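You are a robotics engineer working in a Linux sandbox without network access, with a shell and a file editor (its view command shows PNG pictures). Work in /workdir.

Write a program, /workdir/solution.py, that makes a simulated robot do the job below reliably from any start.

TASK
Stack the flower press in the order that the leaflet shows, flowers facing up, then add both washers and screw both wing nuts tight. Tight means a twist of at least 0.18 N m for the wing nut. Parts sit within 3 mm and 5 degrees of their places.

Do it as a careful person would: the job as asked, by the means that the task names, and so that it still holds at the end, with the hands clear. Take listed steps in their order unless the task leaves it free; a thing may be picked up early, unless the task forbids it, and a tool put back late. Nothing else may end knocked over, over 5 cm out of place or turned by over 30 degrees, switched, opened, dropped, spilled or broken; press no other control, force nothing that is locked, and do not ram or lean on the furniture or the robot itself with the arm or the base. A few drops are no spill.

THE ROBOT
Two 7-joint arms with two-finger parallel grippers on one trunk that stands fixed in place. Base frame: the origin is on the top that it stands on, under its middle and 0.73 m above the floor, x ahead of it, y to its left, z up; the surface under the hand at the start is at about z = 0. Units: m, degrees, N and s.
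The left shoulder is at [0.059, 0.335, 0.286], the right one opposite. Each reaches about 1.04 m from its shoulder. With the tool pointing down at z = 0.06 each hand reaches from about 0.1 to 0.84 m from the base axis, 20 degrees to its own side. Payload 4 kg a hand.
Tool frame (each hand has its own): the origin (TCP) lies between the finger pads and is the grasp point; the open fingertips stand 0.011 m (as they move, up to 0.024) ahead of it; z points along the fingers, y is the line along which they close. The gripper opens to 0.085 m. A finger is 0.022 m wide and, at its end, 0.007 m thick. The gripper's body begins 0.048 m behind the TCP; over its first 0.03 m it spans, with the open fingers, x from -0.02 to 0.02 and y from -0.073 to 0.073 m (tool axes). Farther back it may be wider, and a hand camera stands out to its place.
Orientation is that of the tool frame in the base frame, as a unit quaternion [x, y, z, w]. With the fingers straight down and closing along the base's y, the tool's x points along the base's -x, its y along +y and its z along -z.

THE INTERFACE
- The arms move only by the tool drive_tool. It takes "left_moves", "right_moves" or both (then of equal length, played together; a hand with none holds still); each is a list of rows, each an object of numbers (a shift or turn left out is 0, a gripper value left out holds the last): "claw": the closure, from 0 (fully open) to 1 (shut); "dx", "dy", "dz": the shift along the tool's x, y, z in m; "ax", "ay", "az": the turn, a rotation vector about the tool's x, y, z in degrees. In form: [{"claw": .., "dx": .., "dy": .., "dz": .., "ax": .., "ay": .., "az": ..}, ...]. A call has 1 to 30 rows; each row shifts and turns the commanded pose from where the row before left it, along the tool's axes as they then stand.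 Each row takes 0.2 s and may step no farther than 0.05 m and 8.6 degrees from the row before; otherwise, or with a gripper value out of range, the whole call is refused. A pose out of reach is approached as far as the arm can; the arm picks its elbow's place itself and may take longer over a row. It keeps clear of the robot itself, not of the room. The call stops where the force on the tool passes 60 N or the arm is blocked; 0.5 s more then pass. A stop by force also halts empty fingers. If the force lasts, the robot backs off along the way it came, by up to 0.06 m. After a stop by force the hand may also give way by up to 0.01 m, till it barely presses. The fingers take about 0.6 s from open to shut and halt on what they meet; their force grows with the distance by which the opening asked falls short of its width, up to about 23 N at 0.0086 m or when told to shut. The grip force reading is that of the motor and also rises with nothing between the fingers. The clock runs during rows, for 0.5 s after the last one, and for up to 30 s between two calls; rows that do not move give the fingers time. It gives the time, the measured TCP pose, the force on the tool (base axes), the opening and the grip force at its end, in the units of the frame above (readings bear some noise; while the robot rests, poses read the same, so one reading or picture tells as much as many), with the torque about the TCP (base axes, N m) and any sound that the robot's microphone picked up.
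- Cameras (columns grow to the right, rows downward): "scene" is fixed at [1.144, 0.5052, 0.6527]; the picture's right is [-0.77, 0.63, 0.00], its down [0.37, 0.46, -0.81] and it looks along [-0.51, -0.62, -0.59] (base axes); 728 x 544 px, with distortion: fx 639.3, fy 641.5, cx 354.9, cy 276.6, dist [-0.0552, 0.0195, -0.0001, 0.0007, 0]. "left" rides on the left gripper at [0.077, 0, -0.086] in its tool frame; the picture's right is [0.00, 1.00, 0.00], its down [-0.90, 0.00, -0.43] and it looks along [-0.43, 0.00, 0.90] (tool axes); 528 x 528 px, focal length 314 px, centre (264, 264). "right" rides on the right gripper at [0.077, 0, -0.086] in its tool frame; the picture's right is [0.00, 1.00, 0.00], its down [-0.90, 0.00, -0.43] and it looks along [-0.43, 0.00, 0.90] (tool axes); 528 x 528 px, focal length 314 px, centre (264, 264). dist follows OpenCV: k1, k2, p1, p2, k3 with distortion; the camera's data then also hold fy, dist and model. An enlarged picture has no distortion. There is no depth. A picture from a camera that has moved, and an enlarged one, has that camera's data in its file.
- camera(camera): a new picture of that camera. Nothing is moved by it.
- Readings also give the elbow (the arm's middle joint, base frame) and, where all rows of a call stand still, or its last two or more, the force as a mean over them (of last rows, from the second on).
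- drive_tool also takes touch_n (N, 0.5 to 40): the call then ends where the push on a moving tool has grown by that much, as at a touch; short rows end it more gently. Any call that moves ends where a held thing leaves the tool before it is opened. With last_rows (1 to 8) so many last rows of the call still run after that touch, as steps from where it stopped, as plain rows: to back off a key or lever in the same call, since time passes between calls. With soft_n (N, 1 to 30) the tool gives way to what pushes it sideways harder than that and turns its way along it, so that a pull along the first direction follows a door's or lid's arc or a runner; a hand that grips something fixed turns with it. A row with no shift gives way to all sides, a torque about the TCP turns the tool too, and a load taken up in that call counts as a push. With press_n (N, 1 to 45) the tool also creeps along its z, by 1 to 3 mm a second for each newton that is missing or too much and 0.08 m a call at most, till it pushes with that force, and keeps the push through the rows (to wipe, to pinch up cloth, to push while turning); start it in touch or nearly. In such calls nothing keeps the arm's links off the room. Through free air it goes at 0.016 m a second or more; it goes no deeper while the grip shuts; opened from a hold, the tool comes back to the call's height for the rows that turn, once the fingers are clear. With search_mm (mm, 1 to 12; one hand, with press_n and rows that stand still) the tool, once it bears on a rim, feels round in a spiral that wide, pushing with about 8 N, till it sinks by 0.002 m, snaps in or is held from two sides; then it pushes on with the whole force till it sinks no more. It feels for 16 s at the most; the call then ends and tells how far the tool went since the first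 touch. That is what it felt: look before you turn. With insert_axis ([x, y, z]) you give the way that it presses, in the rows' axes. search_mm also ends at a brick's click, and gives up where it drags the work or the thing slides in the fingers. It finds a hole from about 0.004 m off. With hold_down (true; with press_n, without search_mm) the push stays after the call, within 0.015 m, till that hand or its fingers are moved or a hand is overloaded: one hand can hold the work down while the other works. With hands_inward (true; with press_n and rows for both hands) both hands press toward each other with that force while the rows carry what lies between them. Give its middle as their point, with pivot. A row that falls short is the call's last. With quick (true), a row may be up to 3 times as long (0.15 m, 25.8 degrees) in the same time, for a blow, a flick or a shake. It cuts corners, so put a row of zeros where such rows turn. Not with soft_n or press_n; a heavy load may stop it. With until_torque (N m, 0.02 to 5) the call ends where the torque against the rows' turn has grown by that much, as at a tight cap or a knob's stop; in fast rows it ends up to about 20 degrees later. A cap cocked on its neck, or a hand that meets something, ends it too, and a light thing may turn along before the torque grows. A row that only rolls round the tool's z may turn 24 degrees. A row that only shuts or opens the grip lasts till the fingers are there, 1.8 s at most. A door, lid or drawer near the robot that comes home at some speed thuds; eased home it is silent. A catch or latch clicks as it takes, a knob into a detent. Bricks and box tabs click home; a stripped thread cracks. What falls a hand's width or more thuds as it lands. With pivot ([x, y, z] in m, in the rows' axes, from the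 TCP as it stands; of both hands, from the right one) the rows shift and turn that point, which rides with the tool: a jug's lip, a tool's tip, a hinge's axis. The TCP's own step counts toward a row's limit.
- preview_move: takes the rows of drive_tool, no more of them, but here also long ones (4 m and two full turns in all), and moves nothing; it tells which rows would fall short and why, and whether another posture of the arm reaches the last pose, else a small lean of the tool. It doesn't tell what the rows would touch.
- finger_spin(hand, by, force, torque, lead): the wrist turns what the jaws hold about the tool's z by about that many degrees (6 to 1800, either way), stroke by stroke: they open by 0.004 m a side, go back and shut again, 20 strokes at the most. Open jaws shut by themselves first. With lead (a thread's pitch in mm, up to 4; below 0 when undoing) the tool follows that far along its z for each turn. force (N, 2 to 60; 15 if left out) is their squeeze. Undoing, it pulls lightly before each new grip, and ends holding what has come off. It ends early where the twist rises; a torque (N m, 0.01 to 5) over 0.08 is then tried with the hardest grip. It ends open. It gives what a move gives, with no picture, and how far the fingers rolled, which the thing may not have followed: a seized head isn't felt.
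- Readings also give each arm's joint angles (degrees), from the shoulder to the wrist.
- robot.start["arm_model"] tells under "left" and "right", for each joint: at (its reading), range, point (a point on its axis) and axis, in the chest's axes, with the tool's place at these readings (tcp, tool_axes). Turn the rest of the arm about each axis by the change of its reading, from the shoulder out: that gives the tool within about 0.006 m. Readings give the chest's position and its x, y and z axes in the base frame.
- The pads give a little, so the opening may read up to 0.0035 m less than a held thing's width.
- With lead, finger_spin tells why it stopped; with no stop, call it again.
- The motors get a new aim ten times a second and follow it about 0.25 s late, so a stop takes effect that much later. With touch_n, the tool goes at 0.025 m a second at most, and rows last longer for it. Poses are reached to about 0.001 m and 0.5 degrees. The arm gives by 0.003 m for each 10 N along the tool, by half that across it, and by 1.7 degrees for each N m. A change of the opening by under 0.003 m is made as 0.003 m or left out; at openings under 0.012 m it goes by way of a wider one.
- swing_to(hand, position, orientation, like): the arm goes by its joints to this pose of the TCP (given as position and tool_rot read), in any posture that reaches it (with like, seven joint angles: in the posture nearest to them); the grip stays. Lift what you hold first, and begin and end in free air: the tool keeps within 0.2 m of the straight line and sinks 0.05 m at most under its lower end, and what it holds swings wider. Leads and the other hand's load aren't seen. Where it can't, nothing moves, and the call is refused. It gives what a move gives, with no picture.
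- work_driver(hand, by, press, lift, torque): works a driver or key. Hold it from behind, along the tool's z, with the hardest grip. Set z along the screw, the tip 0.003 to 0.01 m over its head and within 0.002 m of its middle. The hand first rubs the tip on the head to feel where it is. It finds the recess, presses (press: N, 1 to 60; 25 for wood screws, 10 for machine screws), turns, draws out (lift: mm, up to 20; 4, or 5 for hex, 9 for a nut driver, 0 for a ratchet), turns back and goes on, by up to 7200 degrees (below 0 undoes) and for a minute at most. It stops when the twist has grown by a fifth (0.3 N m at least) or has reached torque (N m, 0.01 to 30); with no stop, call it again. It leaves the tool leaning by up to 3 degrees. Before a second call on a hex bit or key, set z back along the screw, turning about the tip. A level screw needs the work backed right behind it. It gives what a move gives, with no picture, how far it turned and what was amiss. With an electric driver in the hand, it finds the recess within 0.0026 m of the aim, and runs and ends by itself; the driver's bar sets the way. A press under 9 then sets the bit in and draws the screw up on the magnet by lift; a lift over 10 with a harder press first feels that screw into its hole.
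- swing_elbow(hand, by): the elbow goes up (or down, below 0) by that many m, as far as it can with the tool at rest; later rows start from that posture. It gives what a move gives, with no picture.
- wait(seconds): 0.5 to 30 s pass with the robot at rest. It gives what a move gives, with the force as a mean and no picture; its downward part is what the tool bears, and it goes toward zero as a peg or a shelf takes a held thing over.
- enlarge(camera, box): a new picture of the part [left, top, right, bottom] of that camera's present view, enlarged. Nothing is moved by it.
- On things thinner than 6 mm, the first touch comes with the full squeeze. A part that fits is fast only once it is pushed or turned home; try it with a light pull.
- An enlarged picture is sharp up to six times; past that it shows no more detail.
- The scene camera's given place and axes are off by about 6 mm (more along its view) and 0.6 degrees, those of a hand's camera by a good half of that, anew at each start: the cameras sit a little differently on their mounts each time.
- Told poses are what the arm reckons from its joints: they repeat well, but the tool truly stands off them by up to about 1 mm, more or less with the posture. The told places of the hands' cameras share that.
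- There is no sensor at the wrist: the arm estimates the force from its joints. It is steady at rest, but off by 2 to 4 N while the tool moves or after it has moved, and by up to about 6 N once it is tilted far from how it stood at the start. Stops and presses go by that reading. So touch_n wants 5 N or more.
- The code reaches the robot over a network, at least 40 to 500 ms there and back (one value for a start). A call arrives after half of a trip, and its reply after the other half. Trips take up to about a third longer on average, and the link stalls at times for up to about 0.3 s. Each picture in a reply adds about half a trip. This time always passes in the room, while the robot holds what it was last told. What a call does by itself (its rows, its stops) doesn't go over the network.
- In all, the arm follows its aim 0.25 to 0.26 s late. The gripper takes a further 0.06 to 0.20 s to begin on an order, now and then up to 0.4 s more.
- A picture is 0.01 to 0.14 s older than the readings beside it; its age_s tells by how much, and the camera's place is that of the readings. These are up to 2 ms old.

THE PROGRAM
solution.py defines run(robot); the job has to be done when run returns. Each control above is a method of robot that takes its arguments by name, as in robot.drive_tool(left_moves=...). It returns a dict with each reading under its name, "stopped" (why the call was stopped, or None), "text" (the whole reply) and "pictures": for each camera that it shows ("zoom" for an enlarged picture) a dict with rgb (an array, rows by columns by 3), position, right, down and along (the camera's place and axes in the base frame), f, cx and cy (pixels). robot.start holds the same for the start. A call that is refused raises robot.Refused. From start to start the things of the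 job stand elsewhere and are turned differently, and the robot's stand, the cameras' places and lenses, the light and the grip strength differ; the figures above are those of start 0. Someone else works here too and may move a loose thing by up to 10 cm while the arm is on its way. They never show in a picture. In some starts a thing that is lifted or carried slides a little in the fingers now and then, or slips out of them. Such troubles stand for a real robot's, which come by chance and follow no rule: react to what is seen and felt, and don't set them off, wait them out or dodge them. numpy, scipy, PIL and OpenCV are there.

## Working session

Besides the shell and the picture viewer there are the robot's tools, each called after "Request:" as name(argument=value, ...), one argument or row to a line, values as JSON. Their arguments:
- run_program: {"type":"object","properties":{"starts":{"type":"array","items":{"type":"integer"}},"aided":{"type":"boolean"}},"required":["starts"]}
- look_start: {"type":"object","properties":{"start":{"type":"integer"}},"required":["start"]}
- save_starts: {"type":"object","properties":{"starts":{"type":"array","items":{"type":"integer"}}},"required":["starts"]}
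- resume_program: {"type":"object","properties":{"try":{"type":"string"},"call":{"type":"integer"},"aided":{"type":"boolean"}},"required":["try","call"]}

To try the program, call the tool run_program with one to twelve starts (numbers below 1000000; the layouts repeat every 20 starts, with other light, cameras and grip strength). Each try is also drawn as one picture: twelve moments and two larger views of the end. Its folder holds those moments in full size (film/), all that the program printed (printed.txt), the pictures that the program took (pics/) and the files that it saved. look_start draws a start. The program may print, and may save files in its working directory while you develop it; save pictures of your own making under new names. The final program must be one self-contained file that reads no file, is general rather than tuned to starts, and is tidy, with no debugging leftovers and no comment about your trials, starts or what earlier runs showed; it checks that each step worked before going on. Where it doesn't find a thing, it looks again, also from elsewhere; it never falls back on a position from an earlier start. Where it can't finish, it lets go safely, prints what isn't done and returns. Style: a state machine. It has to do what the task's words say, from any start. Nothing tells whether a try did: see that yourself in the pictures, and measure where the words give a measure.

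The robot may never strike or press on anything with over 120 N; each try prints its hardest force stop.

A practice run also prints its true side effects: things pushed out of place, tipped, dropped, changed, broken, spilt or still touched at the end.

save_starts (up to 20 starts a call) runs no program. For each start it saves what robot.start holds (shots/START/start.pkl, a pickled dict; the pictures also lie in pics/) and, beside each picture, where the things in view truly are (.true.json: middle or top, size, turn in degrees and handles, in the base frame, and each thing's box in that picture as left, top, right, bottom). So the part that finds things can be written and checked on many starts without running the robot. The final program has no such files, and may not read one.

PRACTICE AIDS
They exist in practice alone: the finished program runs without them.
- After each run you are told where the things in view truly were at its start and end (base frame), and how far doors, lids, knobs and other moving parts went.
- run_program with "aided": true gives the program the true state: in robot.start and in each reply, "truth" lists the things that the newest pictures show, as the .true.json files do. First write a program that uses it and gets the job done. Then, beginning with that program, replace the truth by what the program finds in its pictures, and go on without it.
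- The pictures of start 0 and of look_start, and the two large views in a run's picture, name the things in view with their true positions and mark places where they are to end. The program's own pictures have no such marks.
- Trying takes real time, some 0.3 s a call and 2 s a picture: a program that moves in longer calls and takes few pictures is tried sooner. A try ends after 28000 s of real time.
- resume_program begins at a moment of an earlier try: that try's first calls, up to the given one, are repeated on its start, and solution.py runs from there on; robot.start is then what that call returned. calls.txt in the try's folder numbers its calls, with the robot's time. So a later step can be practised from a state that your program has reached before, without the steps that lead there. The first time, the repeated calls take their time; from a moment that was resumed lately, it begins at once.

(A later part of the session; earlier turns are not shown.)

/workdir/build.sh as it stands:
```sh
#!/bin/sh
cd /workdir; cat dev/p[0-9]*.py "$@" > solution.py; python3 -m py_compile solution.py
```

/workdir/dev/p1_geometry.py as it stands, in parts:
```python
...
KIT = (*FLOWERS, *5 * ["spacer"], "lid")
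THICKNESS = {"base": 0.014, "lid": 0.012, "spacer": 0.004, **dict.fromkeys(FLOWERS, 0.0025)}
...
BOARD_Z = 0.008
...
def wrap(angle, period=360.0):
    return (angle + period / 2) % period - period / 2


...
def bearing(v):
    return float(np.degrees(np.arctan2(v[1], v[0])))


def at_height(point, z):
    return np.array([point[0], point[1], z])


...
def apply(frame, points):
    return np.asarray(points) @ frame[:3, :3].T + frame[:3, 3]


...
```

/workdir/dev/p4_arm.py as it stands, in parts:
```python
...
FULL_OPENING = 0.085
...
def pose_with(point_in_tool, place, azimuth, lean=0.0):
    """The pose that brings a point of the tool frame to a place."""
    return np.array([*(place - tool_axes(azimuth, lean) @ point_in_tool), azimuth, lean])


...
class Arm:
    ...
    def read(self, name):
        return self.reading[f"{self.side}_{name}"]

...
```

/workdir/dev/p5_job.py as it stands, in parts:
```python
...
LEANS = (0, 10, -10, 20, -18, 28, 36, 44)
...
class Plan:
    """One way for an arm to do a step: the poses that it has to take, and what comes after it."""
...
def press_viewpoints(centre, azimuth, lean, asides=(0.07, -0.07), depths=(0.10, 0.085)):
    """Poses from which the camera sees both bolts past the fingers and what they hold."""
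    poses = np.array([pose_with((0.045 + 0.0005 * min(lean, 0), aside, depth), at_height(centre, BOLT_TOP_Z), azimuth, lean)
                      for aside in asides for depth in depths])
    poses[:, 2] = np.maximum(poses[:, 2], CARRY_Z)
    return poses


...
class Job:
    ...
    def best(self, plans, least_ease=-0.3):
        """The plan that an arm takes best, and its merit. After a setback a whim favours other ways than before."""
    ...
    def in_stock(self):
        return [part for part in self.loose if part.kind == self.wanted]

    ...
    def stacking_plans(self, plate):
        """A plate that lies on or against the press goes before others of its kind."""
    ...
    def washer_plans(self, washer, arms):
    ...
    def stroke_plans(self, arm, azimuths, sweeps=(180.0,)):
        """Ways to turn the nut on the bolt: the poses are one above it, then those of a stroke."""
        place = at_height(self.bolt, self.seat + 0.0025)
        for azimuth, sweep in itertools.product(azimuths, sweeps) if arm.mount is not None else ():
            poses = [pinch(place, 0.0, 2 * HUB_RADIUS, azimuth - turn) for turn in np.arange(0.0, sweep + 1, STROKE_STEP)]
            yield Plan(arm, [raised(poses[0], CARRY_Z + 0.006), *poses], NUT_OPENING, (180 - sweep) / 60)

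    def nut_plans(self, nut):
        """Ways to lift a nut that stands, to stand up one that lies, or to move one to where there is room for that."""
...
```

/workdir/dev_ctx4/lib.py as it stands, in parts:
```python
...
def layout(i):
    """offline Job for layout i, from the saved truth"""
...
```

```bash
cd /workdir && sed -n 421,812p dev/p5*.py; cat dev/dbg.py dev/lib.py emb.sh
```

```text
        plate = self.approach(plan, 0.015)
        if plate is None or self.cover_of(plate) or abs(wrap(plate.yaw - plan.part.yaw, 180)) > 15:
            return self.next_step
        arm, floor, room_at = self.arm, self.room.floor_under(plate.centre), self.ground_around(plate)
        azimuth, lean = plan.poses[1][3] + wrap(plate.yaw - plan.poses[1][3], 180), plan.poses[1][4]
        grips = [plate_grip(plate, floor, azimuth, lean, offset) for offset in (0.0, 0.012, -0.012, 0.024, -0.024)]
        clear = [grip for grip in grips if room_at(finger_prints(grip, PLATE_OPENING, PLATE_SIZE[1])).min() > 0.001]
        grip = clear[0] if clear else plate_grip(plate, floor, azimuth, lean, overhang=0.0)
        note('grip', grip, len(clear), gap(grip, grips[0]))
        arm.move(moved(grip, 0.022 * UP))
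        if not arm.move(grip, touch_n=6):
            arm.move(moved(arm.pose, 0.0035 * UP))
        if abs(plate.centre[2] - THICKNESS[plate.kind] - RAIL_Z) < 0.002 and tilt_of(plate.frame) < 2.5:
            self.vacated.append(level_frame(at_height(plate.centre, RAIL_Z), plate.yaw))
        self.pick_up(plate, PLATE_SIZE[1] - 0.004, PLATE_SIZE[1] + 0.002)
        return plan.then

    def thread_plate(self):
        """Measure the bolts and the plate in the hand from one place, then lower the plate over the bolts."""
        arm, load, room = self.arm, self.arm.load, self.room
        thickness, spread = THICKNESS[self.wanted], (0.006, 0.002, 0.004, 0.03, 0.1, 0.03)
        plans = []
        for goal, cost in self.stack_goals(self.wanted):
            laid = pose_for(load.frame, goal)
            plans += [Plan(arm, [viewpoint, moved(laid, 0.005 * UP), raised(laid, CARRY_Z)], PLATE_OPENING, cost)
                      for viewpoint in press_viewpoints(room.press[:3, 3], *laid[3:])]
        view = self.go(self.choose(plans)).arm.look()
        self.sight_bolts(view)
        frame = find_held_plate(view, view.tool @ load.frame, spread)
        holes = [hole for hole in apply(frame, [(HOLE_X, 0, 0), (-HOLE_X, 0, 0)]) if view.sees(hole)[0]]
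        frame, support = fit_plate(view, frame, spread, [arm.look_closely(hole, 0.012) for hole in holes])
        note('in hand', slip_text(view.tool @ load.frame, frame), support)
        if support < 0.7:
            raise Setback(f"the {self.wanted} cannot be made out in the hand")
        load.frame = invert(view.tool) @ frame
        turn = 0.0 if frame[:3, 0] @ room.press[:3, 0] > 0 else 180.0
        above = pose_for(load.frame, room.on_press(BOLT_TOP_Z + thickness + 0.002, turn))
        aim = arm.close_in(above)
        free = arm.move(moved(aim, -0.007 * UP), touch_n=6)
        view = arm.look()
        frame, support = fit_plate(view, view.tool @ load.frame, spread)
        note('entered', slip_text(view.tool @ load.frame, frame), support)
        load.frame = invert(view.tool) @ frame
        if not free or apply(frame, [(HOLE_X, 0, -thickness), (-HOLE_X, 0, -thickness)])[:, 2].max() > BOLT_TOP_Z - 0.0018:
            raise Setback(f"the {self.wanted} did not go over the bolts")
        tips = apply(tool_frame(above), box_corners((-0.009, 0.009), [0], [fingertip_reach(PLATE_SIZE[1])]))[:, 2].min()
        arm.move(moved(above, (room.stack_top + 0.001 - min(tips, BOLT_TOP_Z + 0.001)) * UP), touch_n=6)
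        rep(arm, 'down')
        arm.release(PLATE_OPENING, CARRY_Z + 0.012)
        return self.check_stack

    def check_stack(self):
        """Tell from the top of the stack whether the next plate is on it."""
        view, room = self.arm.look(), self.room
        for kind, z in ((self.wanted, room.stack_top + THICKNESS[self.wanted]), (self.stacked[-1], room.stack_top)):
            frame, support = fit_plate(view, room.on_press(z), (0.003, 0.003, 0.005, 0.03, 0.05, 0.03))
            seen, turn = name_plate(view, frame, board_colour_in(view, room.board))
            note('top', kind, seen, turn, slip_text(room.on_press(z), frame), support)
            if seen != kind or support < 0.6 or tilt_of(frame) > 2.5 or np.linalg.norm((frame - room.on_press(z))[:3, 3]) > 0.004:
                continue
            if kind != self.wanted:
                return self.search
            if kind in FLOWERS and not set(self.stacked) & set(FLOWERS):
                room.press = room.on_press(BOARD_Z, turn)
            return self.step_done()
        self.setbacks += 1
        return self.locate_press

    # -- states: the washers

    def washer_plans(self, washer, arms):
        floor, room_at = self.room.floor_under(washer.centre), self.ground_around(washer)
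        for arm, lean in itertools.product(arms, (0, 10, -10, 20, 30)):
            at_bolt = self.best([Plan(arm, bolt_poses(self.bolt, 0.019 * UP, azimuth, lean), WASHER_OPENING)
                                 for azimuth in range(0, 360, 45)], 0.05)[0]
            for azimuth in range(0, 360, 10) if at_bolt and arm.mount is not None else ():
                grip = pinch(washer.centre - 0.005 * UP, floor - 0.0005, 2 * WASHER_RADIUS, azimuth, lean)
                room = room_at(finger_prints(grip, WASHER_OPENING, 2 * WASHER_RADIUS))
                cost = abs(lean) / 60 + 2.0 * (room < 0.001).any() + np.maximum(1 - room / 0.008, 0).mean() * 4
                yield Plan(arm, [over(grip), grip], WASHER_OPENING, cost - washer.score, washer)

    def take_washer(self):
        washer = self.approach(self.choose([plan for part in self.in_stock() for plan in self.washer_plans(part, self.arms)]), 0.015)
        if washer is None:
            return self.next_step
        arm = self.arm
        zoom = arm.look_closely(washer.centre, 0.02)
        place, score = seek(zoom, WASHER_OUTLINE, washer.centre, 0.006, 0.00015)
        washer.frame, support = fit_washer(zoom, level_frame(place, 0.0), (0.004, 0.004, 0.008, 0.03, 0.03))
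        note('washer', place, score, washer.centre, tilt_of(washer.frame), support)
        if support < 0.6:
            self.loose.remove(washer)
            return self.next_step
        grip = self.go(self.choose(self.washer_plans(washer, [arm]))).poses[1]
        aim = arm.close_in(moved(grip, 0.008 * UP), (0.012, 0.0))
        if not arm.move(moved(aim, -0.008 * UP), touch_n=6):
            arm.move(moved(arm.pose, 0.001 * UP))
        washer.frame = level_frame(washer.centre, grip[3])
        self.pick_up(washer, 2 * WASHER_RADIUS - 0.0035, 2 * WASHER_RADIUS + 0.0015)
        return self.thread_washer

    def fit_held_washer(self, zoom):
        load = self.arm.load
        place, _ = seek(zoom, WASHER_OUTLINE, apply(zoom.tool, load.frame[:3, 3]), 0.006, 0.00015)
        fits = [fit_washer(zoom, frame, (0.003, 0.001, 0.003, 0.05, 0.15))
                for frame in (zoom.tool @ load.frame, rigid((zoom.tool @ load.frame)[:3, :3], place))]
        frame, support = max(fits, key=lambda fit: fit[1])
        note('in hand', slip_text(zoom.tool @ load.frame, frame), support)
        if support < 0.6:
            raise Setback("the washer cannot be made out in the hand")
        load.frame = invert(zoom.tool) @ frame
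        return frame

    def thread_washer(self):
        arm, load = self.arm, self.arm.load
        viewpoint = self.go(self.choose([Plan(arm, bolt_poses(self.bolt, load.frame[:3, 3], azimuth, arm.pose[4]), WASHER_OPENING)
                                         for azimuth in arm.pose[3] + np.arange(0, 360, 15)])).poses[0]
        zoom = arm.look_closely([self.bolt, apply(arm.frame, load.frame[:3, 3])], 0.014)
        if not self.sight_bolt(zoom):
            raise Setback("the bolt is not in sight")
        self.fit_held_washer(zoom)
        lean = viewpoint[4] + np.clip(lean_to_level(load.frame) - viewpoint[4], -15, 15)
        aim = arm.close_in(pose_with(load.frame[:3, 3], self.bolt + (WASHER_THICKNESS + 0.002) * UP, viewpoint[3], lean),
                           (0.008, 0.004, 0.0))
        free = arm.move(moved(aim, -0.006 * UP), touch_n=5)
        frame = self.fit_held_washer(arm.look_closely(apply(arm.frame, load.frame[:3, 3]), 0.014))
        if not free or gap(frame[:3, 3], self.bolt) > 0.0025 or frame[2, 3] > BOLT_TOP_Z:
            raise Setback("the washer did not go over the bolt")
        arm.release(WASHER_OPENING, CARRY_Z)
        arm.move(viewpoint)
        return self.check_washer

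    def check_washer(self):
        zoom = self.arm.look_closely(self.bolt - 0.005 * UP, 0.02)
        if not self.sight_bolt(zoom):
            self.setbacks += 1
            return self.locate_press
        place, score = seek(zoom, ring_outline(WASHER_RADIUS), at_height(self.bolt, self.seat), 0.004, 0.00015)
        note('washer on the lid', (place - self.bolt)[:2] * 1000, score)
        if score > 0.5 and gap(place, self.bolt) < 0.002:
            return self.step_done()
        self.setbacks += 1
        return self.search

    # -- states: the wing nuts

    def stroke_plans(self, arm, azimuths, sweeps=(180.0,)):
        """Ways to turn the nut on the bolt: the poses are one above it, then those of a stroke."""
        place = at_height(self.bolt, self.seat + 0.0025)
        for azimuth, sweep in itertools.product(azimuths, sweeps) if arm.mount is not None else ():
            poses = [pinch(place, 0.0, 2 * HUB_RADIUS, azimuth - turn) for turn in np.arange(0.0, sweep + 1, STROKE_STEP)]
            yield Plan(arm, [raised(poses[0], CARRY_Z + 0.006), *poses], NUT_OPENING, (180 - sweep) / 60)

    def nut_plans(self, nut):
        """Ways to lift a nut that stands, to stand up one that lies, or to move one to where there is room for that."""
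        floor, room_at, corners = self.room.floor_under(nut.centre), self.ground_around(nut), nut.corners()
        axis, standing = heading(bearing(nut.frame[:3, 2])), tilt_of(nut.frame) < 15
        landing = nut.centre - np.outer((0.008, 0.018, 0.028), axis)
        room_to_stand = floor == BOARD_Z and min(room_at(landing).min(), board_margin(self.room.board, landing).min() - 0.008) > 0.008

        def plan(arm, grip, opening, width, cost, then):
            tight = room_at(finger_prints(grip, opening, width)) < 0.002
            return Plan(arm, [over(grip), grip], opening, cost + 2.5 * tight.any() + 4 * tight.mean() - nut.score, nut, then)

        for arm in self.arms:
            can_screw = self.best(self.stroke_plans(arm, range(0, 360, 20)), 0.0)[0] is not None
            for turn in (0, 180):
                if standing and can_screw:
                    grip = pinch(at_height(nut.centre, floor + 0.003), 0.0, 2 * HUB_RADIUS, nut.yaw + turn)
                    yield plan(arm, grip, HUB_OPENING, 2 * HUB_RADIUS, 0.0, self.lift_nut)
                elif not standing and room_to_stand:
                    place = at_height(apply(nut.frame, WING_TIP * UP) - 0.008 * axis, floor + 0.0012)
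                    grip = pinch(place, 0.0, 2 * WING_RADIUS, bearing(axis) + turn)
                    yield plan(arm, grip, NUT_OPENING, 2 * HUB_RADIUS, 0.0 if can_screw else 0.3, self.stand_nut)
            for turn, lean in itertools.product(range(0, 360, 15), (0, 15, -15)):
                extent = (corners - nut.centre) @ heading(nut.yaw + turn + 90)
                place = at_height(nut.centre + heading(nut.yaw + turn + 90) * (extent.min() + extent.max()) / 2, 0.0)
                grip = pinch(place, floor + 0.001, np.ptp(extent), nut.yaw + turn, lean)
                cost = 1.2 + 0.5 * abs(np.sin(np.radians(2 * turn))) + abs(lean) / 50
                yield plan(arm, grip, np.ptp(extent) + 0.009, np.ptp(extent), cost, self.shift_nut)

    def take_nut(self):
        """Measure a loose nut from close by and bring the open fingers down beside it."""
        nut = self.approach(self.choose([plan for part in self.in_stock() for plan in self.nut_plans(part)]), 0.035)
        if nut is None:
            return self.next_step
        arm, floor = self.arm, self.room.floor_under(nut.centre)
        nut.frame, support = measure_nut(arm.look_closely(nut.centre, 0.03), at_height(nut.centre, floor))
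        note('nut', nut.centre, nut.yaw, tilt_of(nut.frame), nut.frame[2, 0], support)
        if support < 0.6:
            self.loose.remove(nut)
            raise Setback("the nut cannot be made out")
        plan = self.choose(self.nut_plans(nut))
        if plan.arm is not arm:
            return self.take_nut
        grip = self.go(plan).poses[1]
        aim = arm.close_in(moved(grip, 0.02 * UP), (0.006, 0.0))
        if not arm.move(moved(aim, -0.02 * UP), touch_n=5):
            if arm.pose[2] > grip[2] + 0.004:
                raise Setback("the fingers met something beside the nut")
            arm.move(moved(arm.pose, 0.001 * UP))
        self.loose.sort(key=lambda part: part is not nut)
        return plan.then

    def stand_nut(self):
        """Fingers that close slowly on the wings of a lying nut wedge it up onto its hub."""
        arm, grip = self.arm, pose_of(self.arm.aim)
        arm.play(arm.rows_open(0.034, 0.030, 0.026, 0.022, 0.018))
        arm.move(moved(grip, 0.005 * UP))
        arm.play(arm.rows_open(0.0))
        rep(arm, 'wedged')
        arm.play(arm.rows_open(0.017))
        arm.release(NUT_OPENING, CARRY_Z)
        return self.take_nut

    def shift_nut(self):
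        self.pick_up(self.loose[0], 0.002, 2 * WING_RADIUS + 0.003)
        return self.put_down

    def lift_nut(self):
        self.pick_up(self.loose[0], *HUB_WIDTHS)
        return self.start_nut

    def start_nut(self):
        """Set the nut on the bolt and turn it half a turn about its own axis under a light push."""
        arm, load = self.arm, self.arm.load
        plans = list(self.stroke_plans(arm, range(0, 360, 10)))
        for plan in plans:
            plan.poses[0] = bolt_poses(self.bolt, load.frame[:3, 3], plan.poses[0][3], 0.0)[0] + (0, 0, 0.006, 0, 0)
        azimuth = self.go(self.choose(plans)).poses[0][3]
        if not self.sight_bolt(arm.look_closely(self.bolt, 0.014)):
            raise Setback("the bolt is not in sight")
        zoom = arm.look_closely(nut_middle(arm.frame @ load.frame), 0.02)
        frame, support = find_held_nut(zoom, load.frame)
        note('in hand', slip_text(zoom.tool @ load.frame, frame), support)
        if support < 0.6:
            raise Setback("the nut cannot be made out in the hand")
        load.frame = invert(zoom.tool) @ frame
        if abs(lean_to_level(load.frame)) > 5 or abs(load.frame[0, 3]) > 0.006:
            return self.put_down
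        foot = load.frame[:3, 3]
        aim = arm.close_in(pose_with(foot, self.bolt + 0.002 * UP, azimuth), (0.008, 0.004, 0.0))
        arm.move(moved(aim, -0.01 * UP), touch_n=5)
        place = at_height(apply(tool_frame(aim), foot), apply(arm.frame, foot)[2])
        note('nut on the bolt', (place - self.bolt) * 1000)
        if place[2] > BOLT_TOP_Z - 0.001:
            raise Setback("the nut did not go onto the bolt")
        arm.play(arm.rows_to(*[pose_with(foot, place - 0.004 * UP, azimuth - turn) for turn in range(0, 181, 30)]))
        rep(arm, 'started')
        arm.load = None
< truncated lines 251-257 >
...) % 360 - 45
        arm.play(arm.rows_to(raised(pose, arm.pose[2])) + arm.rows_open(NUT_OPENING)
                 + arm.rows_to(raised(pose, start[2])) + arm.rows_roll(-turned))

    def stroke(self, poses, near_seat):
        """Turn the nut by its hub, pushing down so that the press stays put; True once it is tight.

        A tight nut stands still and its wings prise the fingers apart. That takes about 0.4 N m,
        well over the 0.18 N m asked for, and it also limits the twist.
        """
        arm, tight = self.arm, False
        arm.play(arm.rows_to(poses[0]) + arm.rows_open(0.0))
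        if not HUB_WIDTHS[0] < arm.opening < HUB_WIDTHS[1]:
            raise Setback("the fingers missed the nut's hub")
        if not near_seat:
            arm.play(arm.rows_advance(0.008) + arm.rows_roll(poses[0][3] - poses[-1][3]))
        for _ in poses[1:] if near_seat else ():
            arm.bear_down(HOLDING_FORCE)
            tight = arm.play(arm.rows_roll(STROKE_STEP)) and arm.opening > TIGHT_OPENING
            note(stroke_text(arm))
            if tight:
                arm.play(arm.rows_roll(-STROKE_STEP))
                break
        note('stroke', stroke_text(arm))
        self.leave_nut(poses[0])
        return tight

    def sight_nut_on_bolt(self):
        """The frame of the nut on the bolt now worked on, or None."""
        nut = find_nut_on_bolt(self.arm.look_closely(self.bolt, 0.03), self.bolt, self.seat)
        if nut is not None:
            note('nut on bolt', (nut[:3, 3] - at_height(self.bolt, self.seat)) * 1000, bearing(nut[:3, 0]), tilt_of(nut))
            self.room.press = translated(self.room.press, at_height(nut[:3, 3] - self.bolt, 0.0))
            self.room.post_radius, self.room.post_top = WING_RADIUS, self.seat + NUT_HEIGHT
            self.nutted.add(self.end)
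        return nut

    def screw_nut(self):
        """See how high the nut still stands and give it a few strokes, in small steps near its seat."""
        arm, nut = self.arm, self.sight_nut_on_bolt()
        if nut is None:
            self.nutted.discard(self.end)
            self.setbacks += 1
            return self.search if self.sight_bolt(arm.look_closely(self.bolt, 0.014)) else self.locate_press
        wings = bearing(nut[:3, 0])
        poses = self.go(self.choose(self.stroke_plans(arm, (wings, wings + 180), (180.0, 135.0, 90.0)))).poses
        for count in range(1, 5 if poses[1][3] - poses[-1][3] > 179 else 2):
            if self.stroke(poses[1:], nut[2, 3] - count * THREAD_PITCH / 2 < self.seat + 0.0015):
                arm.move(poses[0])
                return self.check_nut
        arm.move(poses[0])
        return self.screw_nut

    def check_nut(self):
        nut = self.sight_nut_on_bolt()
        if nut is None or nut[2, 3] > self.seat + 0.002:
            raise Setback("the nut is not down on its washer")
        return self.step_done()

    # -- states: setting things right

    def ground_goals(self, nut):
        """Places with room all round for a nut, as (frame, cost)."""
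        spots = at_height(nut.centre, BOARD_Z) + box_corners(*2 * [np.arange(-0.16, 0.17, 0.01)], [0.0])
        room = np.minimum(self.ground_around(nut)(spots), board_margin(self.room.board, spots) - 0.01)
        room = np.minimum(room, self.room.to_press(spots) - 0.02)
        seen = np.all([nut.view.sees(spots + 0.025 * heading(angle)) for angle in (0, 90, 180, 270)], axis=0)
        costs = 60 * np.maximum(0.042 - room, 0) + 2 * np.linalg.norm(spots - self.room.press[:3, 3], axis=1) + 1.0 * ~seen
        lifted = translated(nut.frame, -at_height(nut.centre, self.room.floor_under(nut.centre)))
        return [(level_frame(spots[k], turn) @ lifted, costs[k]) for k in np.argsort(costs)[:60:3] for turn in range(0, 360, 45)]

    def put_down(self):
        """Lay down what the hand holds: a plate on free rails, a nut on bare board, a washer where it was."""
        arm, load = self.arm, self.arm.load
        kind, opening = load.part.kind, min(arm.opening + 0.014, FULL_OPENING)
        goals = self.ground_goals(load.part) if kind == "nut" else self.rail_goals(kind) if kind in KIT else []
        plans = []
        for goal, cost in [*goals, (load.part.frame, 8.0)]:
            pose = pose_for(load.frame, goal)
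            plans.append(Plan(arm, [raised(pose, max(pose[2] + 0.02, CARRY_Z)), pose], opening, cost, Part(kind, goal)))
        plan = self.go(self.choose(plans))
        arm.move(moved(plan.poses[1], 0.012 * UP))
        arm.move(moved(plan.poses[1], -0.003 * UP), touch_n=5)
        rep(arm, 'put down')
        arm.release(opening, CARRY_Z)
        self.loose.append(plan.part)
        return self.next_step

    def revisit_press(self):
        """Go to where the present step's place on the press can be checked."""
        along = bearing(self.room.press[:3, 0])
        if self.wanted == "nut":
            self.go(self.choose([plan for arm in self.arms for plan in self.stroke_plans(arm, range(0, 360, 20), (180.0, 90.0))]))
            return self.screw_nut
        if self.wanted == "washer":
            self.go(self.choose([Plan(arm, bolt_poses(self.bolt, 0.02 * UP, azimuth, lean)[:1], FULL_OPENING, abs(lean) / 60)
                                 for arm, azimuth, lean in itertools.product(self.arms, range(0, 360, 30), LEANS) if arm.mount is not None]))
            return self.check_washer
        self.go(self.choose([Plan(arm, press_viewpoints(self.room.press[:3, 3], along + turn, lean, [0.0], [0.09]), FULL_OPENING, abs(lean) / 60)
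                             for arm, turn, lean in itertools.product(self.arms, range(0, 360, 45), LEANS) if arm.mount is not None]))
        return self.check_stack

    def recover(self):
        """After a setback: try again with what the hand holds or lay it down; with an empty hand, look afresh."""
        arm = self.arm
        if arm.load is not None:
            arm.rise()
            kind = arm.load.part.kind
            if kind != self.wanted or arm.mount is None or self.setbacks % 3 == 0 or kind == "nut" and arm.opening > HUB_WIDTHS[1]:
                return self.put_down
            return {"washer": self.thread_washer, "nut": self.start_nut}.get(kind, self.thread_plate)
        self.mishap = arm.pose[:3]
        arm.release(min(arm.opening + 0.014, FULL_OPENING), CARRY_Z)
        return self.next_step if self.to_calibrate or self.done == len(self.steps) else self.revisit_press

    def finish(self):
        """Leave the hands empty and clear, and say what is not done."""
        tidying = [self.put_down] if self.arm.load else []
        tidying += [lambda: self.arm.release(min(self.arm.opening + 0.014, FULL_OPENING), CARRY_Z), *[arm.park for arm in self.arms]]
        for tidy in tidying:
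            try:
                tidy()
            except (Setback, self.robot.Refused) as setback:
                print(f"Setback: {setback}.")
        if not self.steps:
            print("Not done: the leaflet could not be read, so nothing is assembled.")
        elif self.done < len(self.steps):
            print("Not done:", ", ".join(f"tighten nut {1 + (end < 0)}" if kind == "nut" else f"add {kind}"
                                         for kind, end in dict.fromkeys(self.steps[self.done:])))
        else:
            print("The press is stacked and both wing nuts are tight.")


def run(robot):
    job = Job(robot)
    job.run(job.next_step)
# dev only
import pickle,time
np.set_printoptions(precision=4,suppress=True,linewidth=200)
def rep(a,tag=''):
    p=a.pose
    print('    ',tag,a.side[0],'p',(p[:3]*1000).round(1),p[3:].round(1),'err',((a.frame-a.aim)[:3,3]*1000).round(1),'F',a.read('ft_force'),'w',a.opening,(a.reading['stopped'] or '')[:90],a.reading.get('sound') or '',flush=True)
def note(*a): print('    ',*[np.round(x,3) if isinstance(x,(float,np.floating,np.ndarray)) else x for x in a],flush=True)
def note_state(job,state):
    if state.__name__!='next_step': print('>',state.__name__,job.steps[job.done] if job.done<len(job.steps) else '','t',getattr(job.robot,'clock',0),'n',getattr(job.robot,'n',0),'cpu %.0f'%time.process_time(),flush=True)
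def slip_text(a,b):
    s=invert(a)@b
    return '%s %s'%((s[:3,3]*1000).round(1),np.degrees(cv2.Rodrigues(s[:3,:3])[0].ravel()).round(1))
def stock_text(found): return ' | '.join('%s %.0f,%.0f,%.1f y%.0f t%.0f s%.2f%s'%(p.kind,*(p.centre*1000),p.yaw,tilt_of(p.frame),p.score,' under '+p.under if p.under else '') for p in found)
def stroke_text(a):
    T=[(t['centre'],t['yaw']) for t in a.reading.get('truth') or [] if ('nut' in t['name'] and t['centre'][2]>0.04 and gap(t['centre'],a.pose)<0.03) or 'base' in t['name']]
    return '%s az %.0f Fz %.0f Tz %.2f w %.1f %s %s'%((a.pose[:3]*1000).round(1),a.pose[3],a.read('ft_force')[2],a.read('torque')[2],a.opening*1000,T or '',a.reading.get('sound') or '')
_n=[0]; _shown=[]
def show(views,pts,frame,support=None): _shown[:]=[views,pts,frame,support]
def save_shown(name):
    views,pts,frame,support=_shown; ims=[]
    for v in views:
        im=np.clip(v.rgb*(0.6+0.4*v.clear[...,None]),0,255).astype(np.uint8)[:,:,::-1].copy()
        for i,u in enumerate(v.project(apply(frame,pts))):
            s=1 if support is None else support[i]
            if abs(u).max()<5000: cv2.circle(im,(int((u[0]-.5)*16),int((u[1]-.5)*16)),16,(0,255,0) if s==1 else (0,0,255) if s==0 else (255,0,0),-1,cv2.LINE_AA,4)
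        ims.append(im)
    cv2.imwrite(name,np.hstack(ims))
def truth_survey(job,truth):
    job.loose=[]
    for t in truth:
        n=t['name']; c=np.array(t['centre'])
        if 'leaflet' in n: job.room.leaflet=level_frame(at_height(c,0)+0.0965*heading(t['yaw']-90),t['yaw'])
        elif n=='press base': job.room.press=level_frame(at_height(c,BOARD_Z),t['yaw'])
        elif n=='washer': job.loose.append(Part('washer',level_frame(at_height(c,0.0166),0.)))
        elif n=='wing nut': job.loose.append(Part('nut',level_frame(at_height(c,BOARD_Z),t['yaw']-90)@NUT_LYING))
        else:
            k='spacer' if 'spacer' in n else 'lid' if 'lid' in n else n.split()[0]
            job.loose.append(Part(k,level_frame(at_height(c,t['foot_top_z'][0]+THICKNESS[k]),t['yaw'])))
    job.plan_steps(['spacer','fern','spacer','poppy','spacer','marigold','spacer','lavender','spacer','lid'])
def dump(job):
    if not hasattr(job.robot,'n'): return ''
    st={k:v for k,v in job.__dict__.items() if k not in('arms','room','robot','overview','arm','to_calibrate','loose','random')}
    st['loose']=[(p.kind,p.frame,p.score,p.under) for p in job.loose]
    arms=[{k:v for k,v in a.__dict__.items() if k not in('room','robot','lens','load')} for a in job.arms]
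    for a in arms: a['reading']={k:v for k,v in a['reading'].items() if k not in('pictures','text','truth','arm_model')}
    lens=[{k:v for k,v in a.lens.__dict__.items() if k not in('rgb','clear')} for a in job.arms]
    name='job%d.pkl'%job.robot.n
    pickle.dump((st,arms,job.room.__dict__,lens,job.arms.index(job.arm)),open(name,'wb'))
    return name
def restore(robot,name):
    st,arms,room,lens,active=pickle.load(open(name,'rb'))
    job=Job.__new__(Job); job.__dict__.update(st); job.robot=robot; job.room=Room(); job.room.__dict__.update(room)
    job.loose=[Part(*p) for p in st['loose']]; job.arms=[]; job.to_calibrate=[]; job.random=np.random.default_rng(0)
    for d,l in zip(arms,lens):
        a=Arm.__new__(Arm); a.__dict__.update(d); a.robot=robot; a.room=job.room; a.load=None; job.arms.append(a)
        a.lens=View.__new__(View); a.lens.__dict__.update(l)
    job.arm=job.arms[active]
    return job
class Counted:
    def __init__(s,r,n=0): s.r=r; s.n=n; s.start=r.start; s.Refused=r.Refused; s.clock=0
    def __getattr__(s,k):
        f=getattr(s.r,k)
        def g(**kw):
            s.n+=1; s.last=f(**kw); s.clock=s.last.get('clock',s.clock)
            if s.last.get('sound'): print('     SOUND',s.last['sound'])
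            return s.last
        return g
def run(robot):
    job=Job(Counted(robot)); job.run(job.next_step)
import json,sys,glob,pickle,time,os
_d='/workdir/dev'
for _f in sorted(glob.glob(_d+'/p[0-9]*.py')): exec(compile(open(_f).read(),_f,'exec'))
np.set_printoptions(precision=4,suppress=True,linewidth=170)
sys.path.insert(0,_d+'/..')
from mont import mont
def load(f):
    d=json.load(open(f[:-4]+'.json')); d={k:(np.array(v) if isinstance(v,list) else v) for k,v in d.items()}
    d['rgb']=cv2.imread(f)[:,:,::-1].copy(); return d
def bgr(a): return np.clip(a,0,255).astype(np.uint8)[:,:,::-1].copy()
def draw(im,view,pts,col=(0,255,0),r=1):
    for u in view.project(np.asarray(pts)): 
        if abs(u).max()<5000: cv2.circle(im,(int((u[0]-.5)*16),int((u[1]-.5)*16)),r*16,col,-1,cv2.LINE_AA,4)
def things(i):
    th={}
    for c in ['scene','left','right']:
        for x in json.load(open(f'shots/{i}/pics/000_{c}.true.json'))['things']: th[(x['name'],tuple(x.get('centre',[0])))]=x
    return list(th.values())
STARTS=sorted(int(f.split('/')[1]) for f in glob.glob('shots/*/start.pkl'))
exec(open(_d+'/dbg.py').read())
def layout(i):
    """offline Job for layout i, from the saved truth"""
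    i=33 if i==13 else i
    class R: start=pickle.load(open(f'shots/{i}/start.pkl','rb'))
    job=Job(R); T=things(i)
    for k in STARTS:
        if k%20==i%20 and k!=i: T=T+[t for t in things(k) if not any(t['name']==u['name'] and gap(t.get('centre',[9,9]),u.get('centre',[0,0]))<0.01 for u in T)]
    truth_survey(job,[t for t in T if any(w in t['name'] for w in ('press','spacer','blotter','washer','nut')) and 'centre' in t])
    v=View(R.start['pictures']['scene']); job.room.board=find_board(v)
    if job.room.leaflet is None: job.room.leaflet=find_leaflet(v,job.room.board)
    return job
def terms(self,poses,opening=FULL_OPENING):
    import inspect
    poses = np.atleast_2d(poses)
    joints, elbow, wrist = self.posture(poses)
    slack = np.minimum(joints - self.limits[:, 0], self.limits[:, 1] - joints) - JOINT_MARGIN
    spheres = hand_spheres(opening)
    hand = poses[:, None, :3] + np.einsum("nij,kj->nki", tool_axes(poses[:, 3], poses[:, 4]), spheres[:, :3])
    links = np.stack([a + t * (b - a) for a, b in ((self.shoulder, elbow), (elbow, wrist)) for t in np.linspace(0.25, 1, 6)], axis=1)
    for k in range(len(poses)):
        w=(self.room.to_work(hand[k])-spheres[:,3])[2:]
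        print('   ',self.side[0],poses[k].round(3),'q',joints[k].round(),'slack %.0f'%slack[k].min(),'span %.3f'%np.linalg.norm(wrist[k]-self.shoulder),'work %.3f(%d)'%(w.min(),w.argmin()+2),'leaf %.3f'%(self.room.to_leaflet(hand[k])-spheres[:,3]).min(),'links %.3f'%np.minimum(self.room.to_work(links[k]),self.room.to_leaflet(links[k])).min(),'ease %.2f'%self.ease(poses[k],opening)[0])
#!/bin/bash
# emb.sh pickle -> dev/_emb.py
python - "$1" <<'P'
import sys,base64,zlib
b=base64.b64encode(zlib.compress(open(sys.argv[1],'rb').read())).decode()
open('/workdir/dev/_emb.py','w').write("import base64,zlib\nopen('emb.pkl','wb').write(zlib.decompress(base64.b64decode('%s')))\n"%b)
print(len(b))
P
```

```bash
cd /workdir && sed -n 665,682p dev/p5*.py; cat dev/e8.py; cat mont.py; cat summ.py
```

```text
        note('nut on the bolt', (place - self.bolt) * 1000)
        if place[2] > BOLT_TOP_Z - 0.001:
            raise Setback("the nut did not go onto the bolt")
        arm.play(arm.rows_to(*[pose_with(foot, place - 0.004 * UP, azimuth - turn) for turn in range(0, 181, 30)]))
        rep(arm, 'started')
        arm.load = None
        self.leave_nut(raised(aim, CARRY_Z + 0.006))
        return self.screw_nut

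    def leave_nut(self, start):
        """Take the push off the nut, open, and turn back to where the stroke began."""
        arm, pose = self.arm, pose_of(self.arm.aim)
        turned = (start[3] - pose[3] + 45) % 360 - 45
        arm.play(arm.rows_to(raised(pose, arm.pose[2])) + arm.rows_open(NUT_OPENING)
                 + arm.rows_to(raised(pose, start[2])) + arm.rows_roll(-turned))

    def stroke(self, poses, near_seat):
        """Turn the nut by its hub, pushing down so that the press stays put; True once it is tight.
def run(robot):
    robot=Counted(robot); job=restore(robot,'emb.pkl'); arm=job.load.arm; arm.reading=robot.start; arm.aim=arm.frame
    def st(tag,pic=True):
        r=arm.reading; T=r.get('truth') or []
        T=[(t['centre'],t['yaw']) for t in T if ('nut' in t['name'] and t['centre'][2]>0.04) or 'base' in t['name']]
        print(tag,r['clock'],arm.pose[:3]*1000,'az %.1f'%arm.pose[3],'F',arm.read('ft_force'),'Tz',arm.read('torque')[2],'w',arm.opening,T,(r['stopped'] or '')[:70],r.get('sound') or '',flush=True)
    arm.move(np.array([*job.top[:2],0.095,-35,0])); st('up')
    arm.aim=arm.frame
    arm.roll(-180); arm.move(np.array([*job.top[:2],0.091,145,0])); arm.open_to(0); st('grip')
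    arm._play([{}]*3,press_n=22); st('pressed')
    for k in range(22):
        arm.roll(10,press_n=22); st('step')
        if arm.opening>0.0142: break
    arm._play([{'az':-10.}],press_n=22); st('back')
    arm.open_to(NUT_OPENING); st('open')
    arm._play([{'dz':-0.01}]); st('up')
import sys,cv2,numpy as np
def mont(files,out,cols=3,size=None,label=True):
    ims=[]
    for f in files:
        im=cv2.imread(f) if isinstance(f,str) else f
        if size: 
            s=size/max(im.shape[:2]); im=cv2.resize(im,None,fx=s,fy=s,interpolation=cv2.INTER_AREA if s<1 else cv2.INTER_CUBIC)
        if label and isinstance(f,str): cv2.putText(im,f.split('/')[-1][:-4],(5,18),0,0.55,(0,255,255),2)
        ims.append(im)
    h=max(i.shape[0] for i in ims); w=max(i.shape[1] for i in ims)
    cols=min(cols,len(ims)); rows=(len(ims)+cols-1)//cols
    M=np.zeros((rows*h,cols*w,3),np.uint8)
    for k,i in enumerate(ims): M[k//cols*h:k//cols*h+i.shape[0],k%cols*w:k%cols*w+i.shape[1]]=i
    cv2.imwrite(out,M)
if __name__=='__main__':
    mont(sys.argv[4:],sys.argv[1],int(sys.argv[2]),int(sys.argv[3]) or None)
import json,glob,pickle,sys,numpy as np
for i in map(int,sys.argv[1:]):
    th={}
    try: s=pickle.load(open(f'shots/{i}/start.pkl','rb'))
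    except: continue
    for c in ['scene','left','right']:
        for x in json.load(open(f'shots/{i}/pics/000_{c}.true.json'))['things']:
            th[(x['name'],tuple(x.get('centre',[0])))]=x
    th=list(th.values())
    f=[x for x in th if x['name']=='fern blotter'][0]; p=[x for x in th if x['name']=='poppy blotter'][0]
    u=np.array(f['centre'][:2])-np.array(p['centre'][:2]); u/=np.linalg.norm(u); v=np.array([u[1],-u[0]])
    o=(np.array(f['centre'][:2])+np.array(p['centre'][:2]))/2-v*0.0425
    a=np.degrees(np.arctan2(u[1],u[0]))
    print('---',i,'board',o.round(3),round(a),'L',s['left_position'],'R',s['right_position'],'cam',s['pictures']['scene']['position'])
    for x in th:
        if 'size' not in x: print('    ??',x); continue
        d=np.array(x['centre'][:2])-o
        if ('spacer' in x['name'] or 'blotter' in x['name'] or 'washer' in x['name']) and x['tilt']==0 and x['foot_top_z'][0]==0.015: continue
        if 'board' in x['name']: continue
        print('    ',x['name'],x['centre'],'rel',round(d@v,3),round(d@u,3),'yaw',x['yaw'],'rel',round((x['yaw']-a+180)%360-180),'tilt',x['tilt'],x['foot_top_z'])
```

```bash
cd /workdir && cat > /tmp/plan.py <<'E'
exec(open('dev/lib.py').read())
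_note=note
def note(*a): pass
for i in range(20):
    t0=time.process_time()
    job=layout(i)
    for a in job.arms: a.mount=np.eye(4)
    out=[]
    leaflet=job.room.leaflet
    plans = [Plan(arm, [np.array([*apply(leaflet, (0, 0.065, z)), bearing(-leaflet[:3, 1]), lean])], FULL_OPENING, abs(lean) / 50)
                 for arm, z, lean in itertools.product(job.arms, (0.37, 0.4), (0, -8, 8))]
    p,m=job.best(plans); out.append('leaf %s %.2f'%(p.arm.side[0] if p else '-',m))
    across, middle = bearing(job.room.board[:3, 1]), job.room.board[:3, 3]
    for s in (0,0.22,-0.22):
        spot=apply(job.room.board,(s,0,0))
        plans = [Plan(arm, [pose_with((0, 0, 0.25), at_height(spot + pull * (middle - spot), BOARD_Z), across + turn, lean)],
                      FULL_OPENING, abs(wrap(turn, 180)) / 200 + lean / 100 + 2 * pull)
                 for arm, turn, lean, pull in itertools.product(job.arms, range(0, 360, 30), (0, 12, 25), (0, 0.25, 0.5))]
        p,m=job.best(plans); out.append('look %s %.2f'%(p.arm.side[0] if p else '-',m))
    centre, along = job.room.press[:3, 3], bearing(job.room.press[:3, 0])
    for arm in job.arms:
        plans=[]
        for turn, depth in zip((0, 90, 180, 270), 2 * (0.11, 0.07)):
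            plans.append(job.best([Plan(arm, press_viewpoints(centre, along + turn + slack, lean, [0.0], [depth]), FULL_OPENING,
                                         abs(lean) / 100 + abs(slack) / 400)
                                    for slack in (0, 25, -25) for lean in LEANS], 0.0)[0])
        out.append('cal %s %d'%(arm.side[0],sum(p is not None for p in plans)))
    print(i,' '.join(out))
    out=[]
    for k,(kind,end) in enumerate(job.steps):
        job.done=k
        if kind in KIT:
            plans=[plan for plate in job.in_stock() for plan in job.stacking_plans(plate)]
            p,m=job.best(plans)
            out.append('%s %s %.2f l%d'%(kind[:3],p.arm.side[0] if p else '-',m,p.poses[0][4] if p else 0))
            if p: job.loose.remove(p.part); job.arm=p.arm
            job.room.stack_top+=THICKNESS[kind]
        elif kind=='washer':
            p,m=job.best([plan for part in job.in_stock() for plan in job.washer_plans(part, job.arms)])
            out.append('%s %s %.2f l%d'%(kind[:3],p.arm.side[0] if p else '-',m,p.poses[0][4] if p else 0))
            if p: job.loose.remove(p.part)
        elif k<14:
            p,m=job.best([plan for part in job.in_stock() for plan in job.nut_plans(part)])
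            out.append('%s %s %.2f %s'%(kind[:3],p.arm.side[0] if p else '-',m,p.then.__name__ if p else 0))
            if p: job.loose.remove(p.part)
            out.append(str([round(job.best(job.stroke_plans(a,range(0,360,10)))[1],2) for a in job.arms]))
    print('   ',' | '.join(out),'cpu %.1f'%(time.process_time()-t0))
E
python /tmp/plan.py
```

```text
0 leaf r 0.66 look r 0.66 look l 0.64 look r 0.66 cal l 4 cal r 4
    spa r 0.68 l0 | fer l 0.15 l28 | spa r 0.45 l10 | pop r 0.68 l0 | spa r 0.03 l0 | mar r 0.68 l0 | spa r -0.08 l20 | lav r 0.68 l0 | spa l -0.30 l28 | lid r 0.54 l0 | was r 1.69 l0 | was r 1.53 l-10 | nut r 1.70 stand_nut | [-inf, np.float64(0.69)] | nut r 0.49 shift_nut | [-inf, np.float64(0.7)] cpu 2.8
1 leaf r 0.67 look r 0.67 look r 0.67 look r 0.55 cal l 4 cal r 4
    spa r 0.69 l0 | fer r 0.52 l10 | spa r 0.69 l0 | pop r -0.04 l28 | spa l 0.61 l0 | mar r 0.24 l0 | spa l 0.47 l0 | lav r 0.63 l0 | spa - -inf l0 | lid r 0.69 l0 | was r 1.68 l0 | was r 1.53 l-10 | nut r 1.70 stand_nut | [np.float64(0.62), np.float64(0.7)] | nut r 1.66 stand_nut | [np.float64(0.62), np.float64(0.7)] cpu 2.6
2 leaf r 0.66 look r 0.70 look r 0.70 look r 0.65 cal l 4 cal r 4
    spa r 0.67 l0 | fer l 0.62 l0 | spa l 0.68 l0 | pop r 0.62 l0 | spa l 0.61 l0 | mar l 0.28 l0 | spa l 0.51 l10 | lav l 0.34 l20 | spa r 0.44 l0 | lid l 0.29 l20 | was l 1.70 l0 | was r 1.64 l0 | nut l 1.67 stand_nut | [np.float64(0.67), np.float64(0.6)] | nut r 1.61 stand_nut | [np.float64(0.68), np.float64(0.64)] cpu 3.0
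3 leaf r 0.66 look r 0.65 look l 0.60 look r 0.65 cal l 4 cal r 4
    spa r 0.68 l0 | fer l 0.28 l20 | spa r 0.45 l10 | pop r 0.68 l0 | spa r 0.04 l0 | mar r 0.68 l0 | spa r -0.07 l20 | lav r 0.68 l0 | spa l -0.26 l28 | lid r 0.62 l0 | was r 1.69 l0 | was r 1.53 l-10 | nut r 1.67 stand_nut | [np.float64(-3.15), np.float64(0.7)] | nut r 0.48 shift_nut | [-inf, np.float64(0.7)] cpu 2.8
4 leaf r 0.67 look r 0.67 look r 0.67 look r 0.67 cal l 4 cal r 4
    spa r 0.69 l0 | fer r 0.69 l0 | spa r 0.69 l0 | pop r 0.69 l0 | spa l 0.61 l0 | mar r 0.63 l0 | spa l 0.34 l-10 | lav r 0.63 l0 | spa l -3.54 l-18 | lid l 0.67 l0 | was l 1.70 l0 | was r 1.64 l0 | nut l 1.70 stand_nut | [np.float64(0.68), np.float64(0.64)] | nut l 1.66 stand_nut | [np.float64(0.68), np.float64(0.64)] cpu 2.6
5 leaf r 0.67 look r 0.67 look r 0.67 look r 0.67 cal l 4 cal r 4
    spa r 0.69 l0 | fer r 0.62 l0 | spa r 0.69 l0 | pop r 0.17 l10 | spa l 0.61 l0 | mar r 0.63 l0 | spa l 0.34 l-10 | lav r 0.63 l0 | spa l 0.14 l28 | lid l 0.64 l0 | was l 1.70 l0 | was l 1.53 l-10 | nut l 1.67 stand_nut | [np.float64(0.68), np.float64(0.64)] | nut r 1.63 stand_nut | [np.float64(0.68), np.float64(0.64)] cpu 2.6
6 leaf r 0.67 look r 0.67 look r 0.67 look r 0.67 cal l 4 cal r 4
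    spa l 0.61 l0 | fer l 0.18 l-18 | spa r 0.42 l0 | pop r -0.13 l10 | spa r 0.40 l0 | mar r 0.69 l0 | spa l 0.21 l-18 | lav r 0.63 l0 | spa l -3.56 l20 | lid l 0.51 l0 | was l 1.70 l0 | was l 1.57 l0 | nut l 0.48 shift_nut | [np.float64(0.68), np.float64(0.64)] | nut l 0.35 shift_nut | [np.float64(0.68), np.float64(0.64)] cpu 3.2
7 leaf r 0.67 look r 0.67 look r 0.67 look r 0.67 cal l 4 cal r 4
    spa r 0.69 l0 | fer r 0.62 l0 | spa r 0.69 l0 | pop r 0.16 l10 | spa l 0.61 l0 | mar r 0.63 l0 | spa l 0.34 l-10 | lav r 0.53 l0 | spa l -0.20 l28 | lid l 0.35 l0 | was l 1.70 l0 | was l 1.70 l0 | nut l 1.67 stand_nut | [np.float64(0.67), np.float64(0.64)] | nut l 1.66 stand_nut | [np.float64(0.68), np.float64(0.64)] cpu 2.5
8 leaf r 0.67 look l 0.63 look l 0.63 look r 0.55 cal l 4 cal r 4
    spa r 0.69 l0 | fer r 0.52 l10 | spa r 0.69 l0 | pop r 0.14 l28 | spa l 0.61 l0 | mar r 0.63 l0 | spa l 0.46 l0 | lav r 0.63 l0 | spa l -3.78 l28 | lid l 0.21 l0 | was l 1.70 l0 | was l 1.53 l-10 | nut l 1.67 stand_nut | [np.float64(0.68), np.float64(0.64)] | nut l 0.48 shift_nut | [np.float64(0.68), np.float64(0.64)] cpu 2.7
9 leaf r 0.67 look r 0.67 look l 0.63 look r 0.55 cal l 4 cal r 4
    spa r 0.69 l0 | fer r 0.36 l20 | spa r 0.69 l0 | pop r 0.26 l20 | spa l 0.61 l0 | mar r 0.63 l0 | spa l 0.34 l-10 | lav r 0.63 l0 | spa l -0.43 l36 | lid r 0.58 l0 | was l 1.64 l0 | was l 1.64 l0 | nut r 1.70 stand_nut | [np.float64(0.62), np.float64(0.7)] | nut r 1.66 stand_nut | [np.float64(0.62), np.float64(0.7)] cpu 2.7
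10 leaf r 0.67 look r 0.67 look r 0.67 look r 0.67 cal l 4 cal r 4
    spa r 0.69 l0 | fer r 0.62 l0 | spa r 0.68 l0 | pop r 0.16 l10 | spa l 0.61 l0 | mar r 0.63 l0 | spa l 0.34 l-10 | lav r 0.59 l0 | spa r -3.76 l28 | lid r 0.57 l0 | was r 1.70 l0 | was r 1.53 l-10 | nut r 1.70 stand_nut | [np.float64(0.62), np.float64(0.7)] | nut r 1.68 stand_nut | [np.float64(0.62), np.float64(0.7)] cpu 2.7
11 leaf r 0.67 look r 0.67 look r 0.67 look r 0.67 cal l 4 cal r 4
    spa r 0.69 l0 | fer r 0.63 l0 | spa r 0.69 l0 | pop r 0.18 l10 | spa l 0.61 l0 | mar r 0.63 l0 | spa l 0.34 l-10 | lav r 0.11 l0 | spa r -3.63 l20 | lid r 0.48 l0 | was r 1.70 l0 | was r 1.54 l0 | nut r 1.17 stand_nut | [np.float64(0.62), np.float64(0.7)] | nut l 0.14 shift_nut | [np.float64(0.62), np.float64(0.7)] cpu 2.7
12 leaf r 0.67 look r 0.67 look r 0.67 look r 0.67 cal l 4 cal r 4
    spa r 0.69 l0 | fer r 0.27 l0 | spa r 0.69 l0 | pop r 0.69 l0 | spa l 0.61 l0 | mar r 0.63 l0 | spa l 0.34 l-10 | lav r 0.38 l0 | spa l -3.54 l-18 | lid l 0.67 l0 | was l 1.70 l0 | was l 1.62 l0 | nut r 1.63 stand_nut | [np.float64(0.68), np.float64(0.64)] | nut l 1.42 stand_nut | [np.float64(0.68), np.float64(0.64)] cpu 2.5
13 leaf r 0.67 look r 0.67 look r 0.67 look r 0.67 cal l 4 cal r 4
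    spa r 0.69 l0 | fer r 0.49 l0 | spa l 0.61 l0 | pop r 0.07 l0 | spa r 0.55 l0 | mar r 0.61 l0 | spa l 0.34 l-10 | lav r 0.54 l0 | spa r -3.49 l10 | lid r 0.27 l0 | was l 1.64 l0 | was l 1.54 l0 | nut r 1.68 stand_nut | [np.float64(0.62), np.float64(0.7)] | nut r 0.25 shift_nut | [np.float64(0.62), np.float64(0.7)] cpu 3.2
14 leaf r 0.67 look r 0.67 look r 0.67 look r 0.67 cal l 4 cal r 4
    spa r 0.69 l0 | fer r 0.63 l0 | spa r 0.69 l0 | pop r 0.17 l10 | spa l 0.61 l0 | mar r 0.49 l0 | spa l 0.34 l-10 | lav r 0.63 l0 | spa r -3.65 l20 | lid r 0.67 l0 | was r 1.70 l0 | was r 1.54 l0 | nut r 1.65 stand_nut | [np.float64(0.62), np.float64(0.7)] | nut r 0.06 shift_nut | [np.float64(0.62), np.float64(0.7)] cpu 2.6
15 leaf r 0.67 look r 0.67 look r 0.67 look r 0.55 cal l 4 cal r 4
    spa r 0.69 l0 | fer r 0.30 l20 | spa r 0.69 l0 | pop r 0.06 l20 | spa l 0.61 l0 | mar r 0.63 l0 | spa l 0.34 l-10 | lav r 0.63 l0 | spa l -3.59 l20 | lid l 0.67 l0 | was l 1.70 l0 | was l 1.70 l0 | nut l 1.66 stand_nut | [np.float64(0.68), np.float64(0.64)] | nut r 1.61 stand_nut | [np.float64(0.68), np.float64(0.64)] cpu 3.3
16 leaf r 0.67 look r 0.67 look r 0.69 look r 0.67 cal l 4 cal r 4
    spa r 0.69 l0 | fer r 0.33 l10 | spa r 0.69 l0 | pop r 0.54 l0 | spa l 0.61 l0 | mar r 0.63 l0 | spa l 0.08 l10 | lav r 0.59 l0 | spa l -0.04 l-18 | lid l 0.67 l0 | was r 1.57 l0 | was - -inf l0 | nut l 1.62 stand_nut | [np.float64(0.68), np.float64(0.64)] | nut l 1.43 stand_nut | [np.float64(0.68), np.float64(0.64)] cpu 2.5
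17 leaf r 0.67 look r 0.67 look r 0.67 look r 0.67 cal l 4 cal r 4
    spa r 0.69 l0 | fer r 0.48 l0 | spa r 0.69 l0 | pop r 0.35 l0 | spa l 0.61 l0 | mar r 0.63 l0 | spa l 0.21 l-18 | lav r 0.63 l0 | spa r -3.43 l10 | lid r 0.69 l0 | was r 1.70 l0 | was l 1.64 l0 | nut l 1.62 stand_nut | [np.float64(0.62), np.float64(0.7)] | nut l 1.54 stand_nut | [np.float64(0.62), np.float64(0.7)] cpu 2.6
18 leaf r 0.67 look r 0.67 look r 0.67 look r 0.67 cal l 4 cal r 4
    spa r 0.69 l0 | fer r 0.69 l0 | spa r 0.69 l0 | pop r 0.69 l0 | spa r 0.69 l0 | mar r 0.33 l0 | spa r 0.69 l0 | lav r 0.69 l0 | spa l 0.14 l28 | lid r 0.61 l0 | was r 1.70 l0 | was r 1.70 l0 | nut r 1.67 stand_nut | [np.float64(0.62), np.float64(0.7)] | nut r 0.48 shift_nut | [np.float64(0.61), np.float64(0.7)] cpu 3.0
19 leaf r 0.51 look r 0.67 look r 0.69 look r 0.67 cal l 4 cal r 4
    spa r 0.69 l0 | fer r 0.46 l0 | spa r 0.69 l0 | pop r 0.36 l0 | spa l 0.61 l0 | mar r 0.63 l0 | spa l 0.21 l-18 | lav r 0.63 l0 | spa r -0.35 l20 | lid l 0.63 l0 | was l 1.70 l0 | was r 1.60 l0 | nut l 1.68 stand_nut | [np.float64(0.68), np.float64(0.64)] | nut l 0.35 shift_nut | [np.float64(0.68), np.float64(0.64)] cpu 3.0
```

```bash
cd /workdir && ./build.sh dev/dbg.py
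```

```text
(no output)
```

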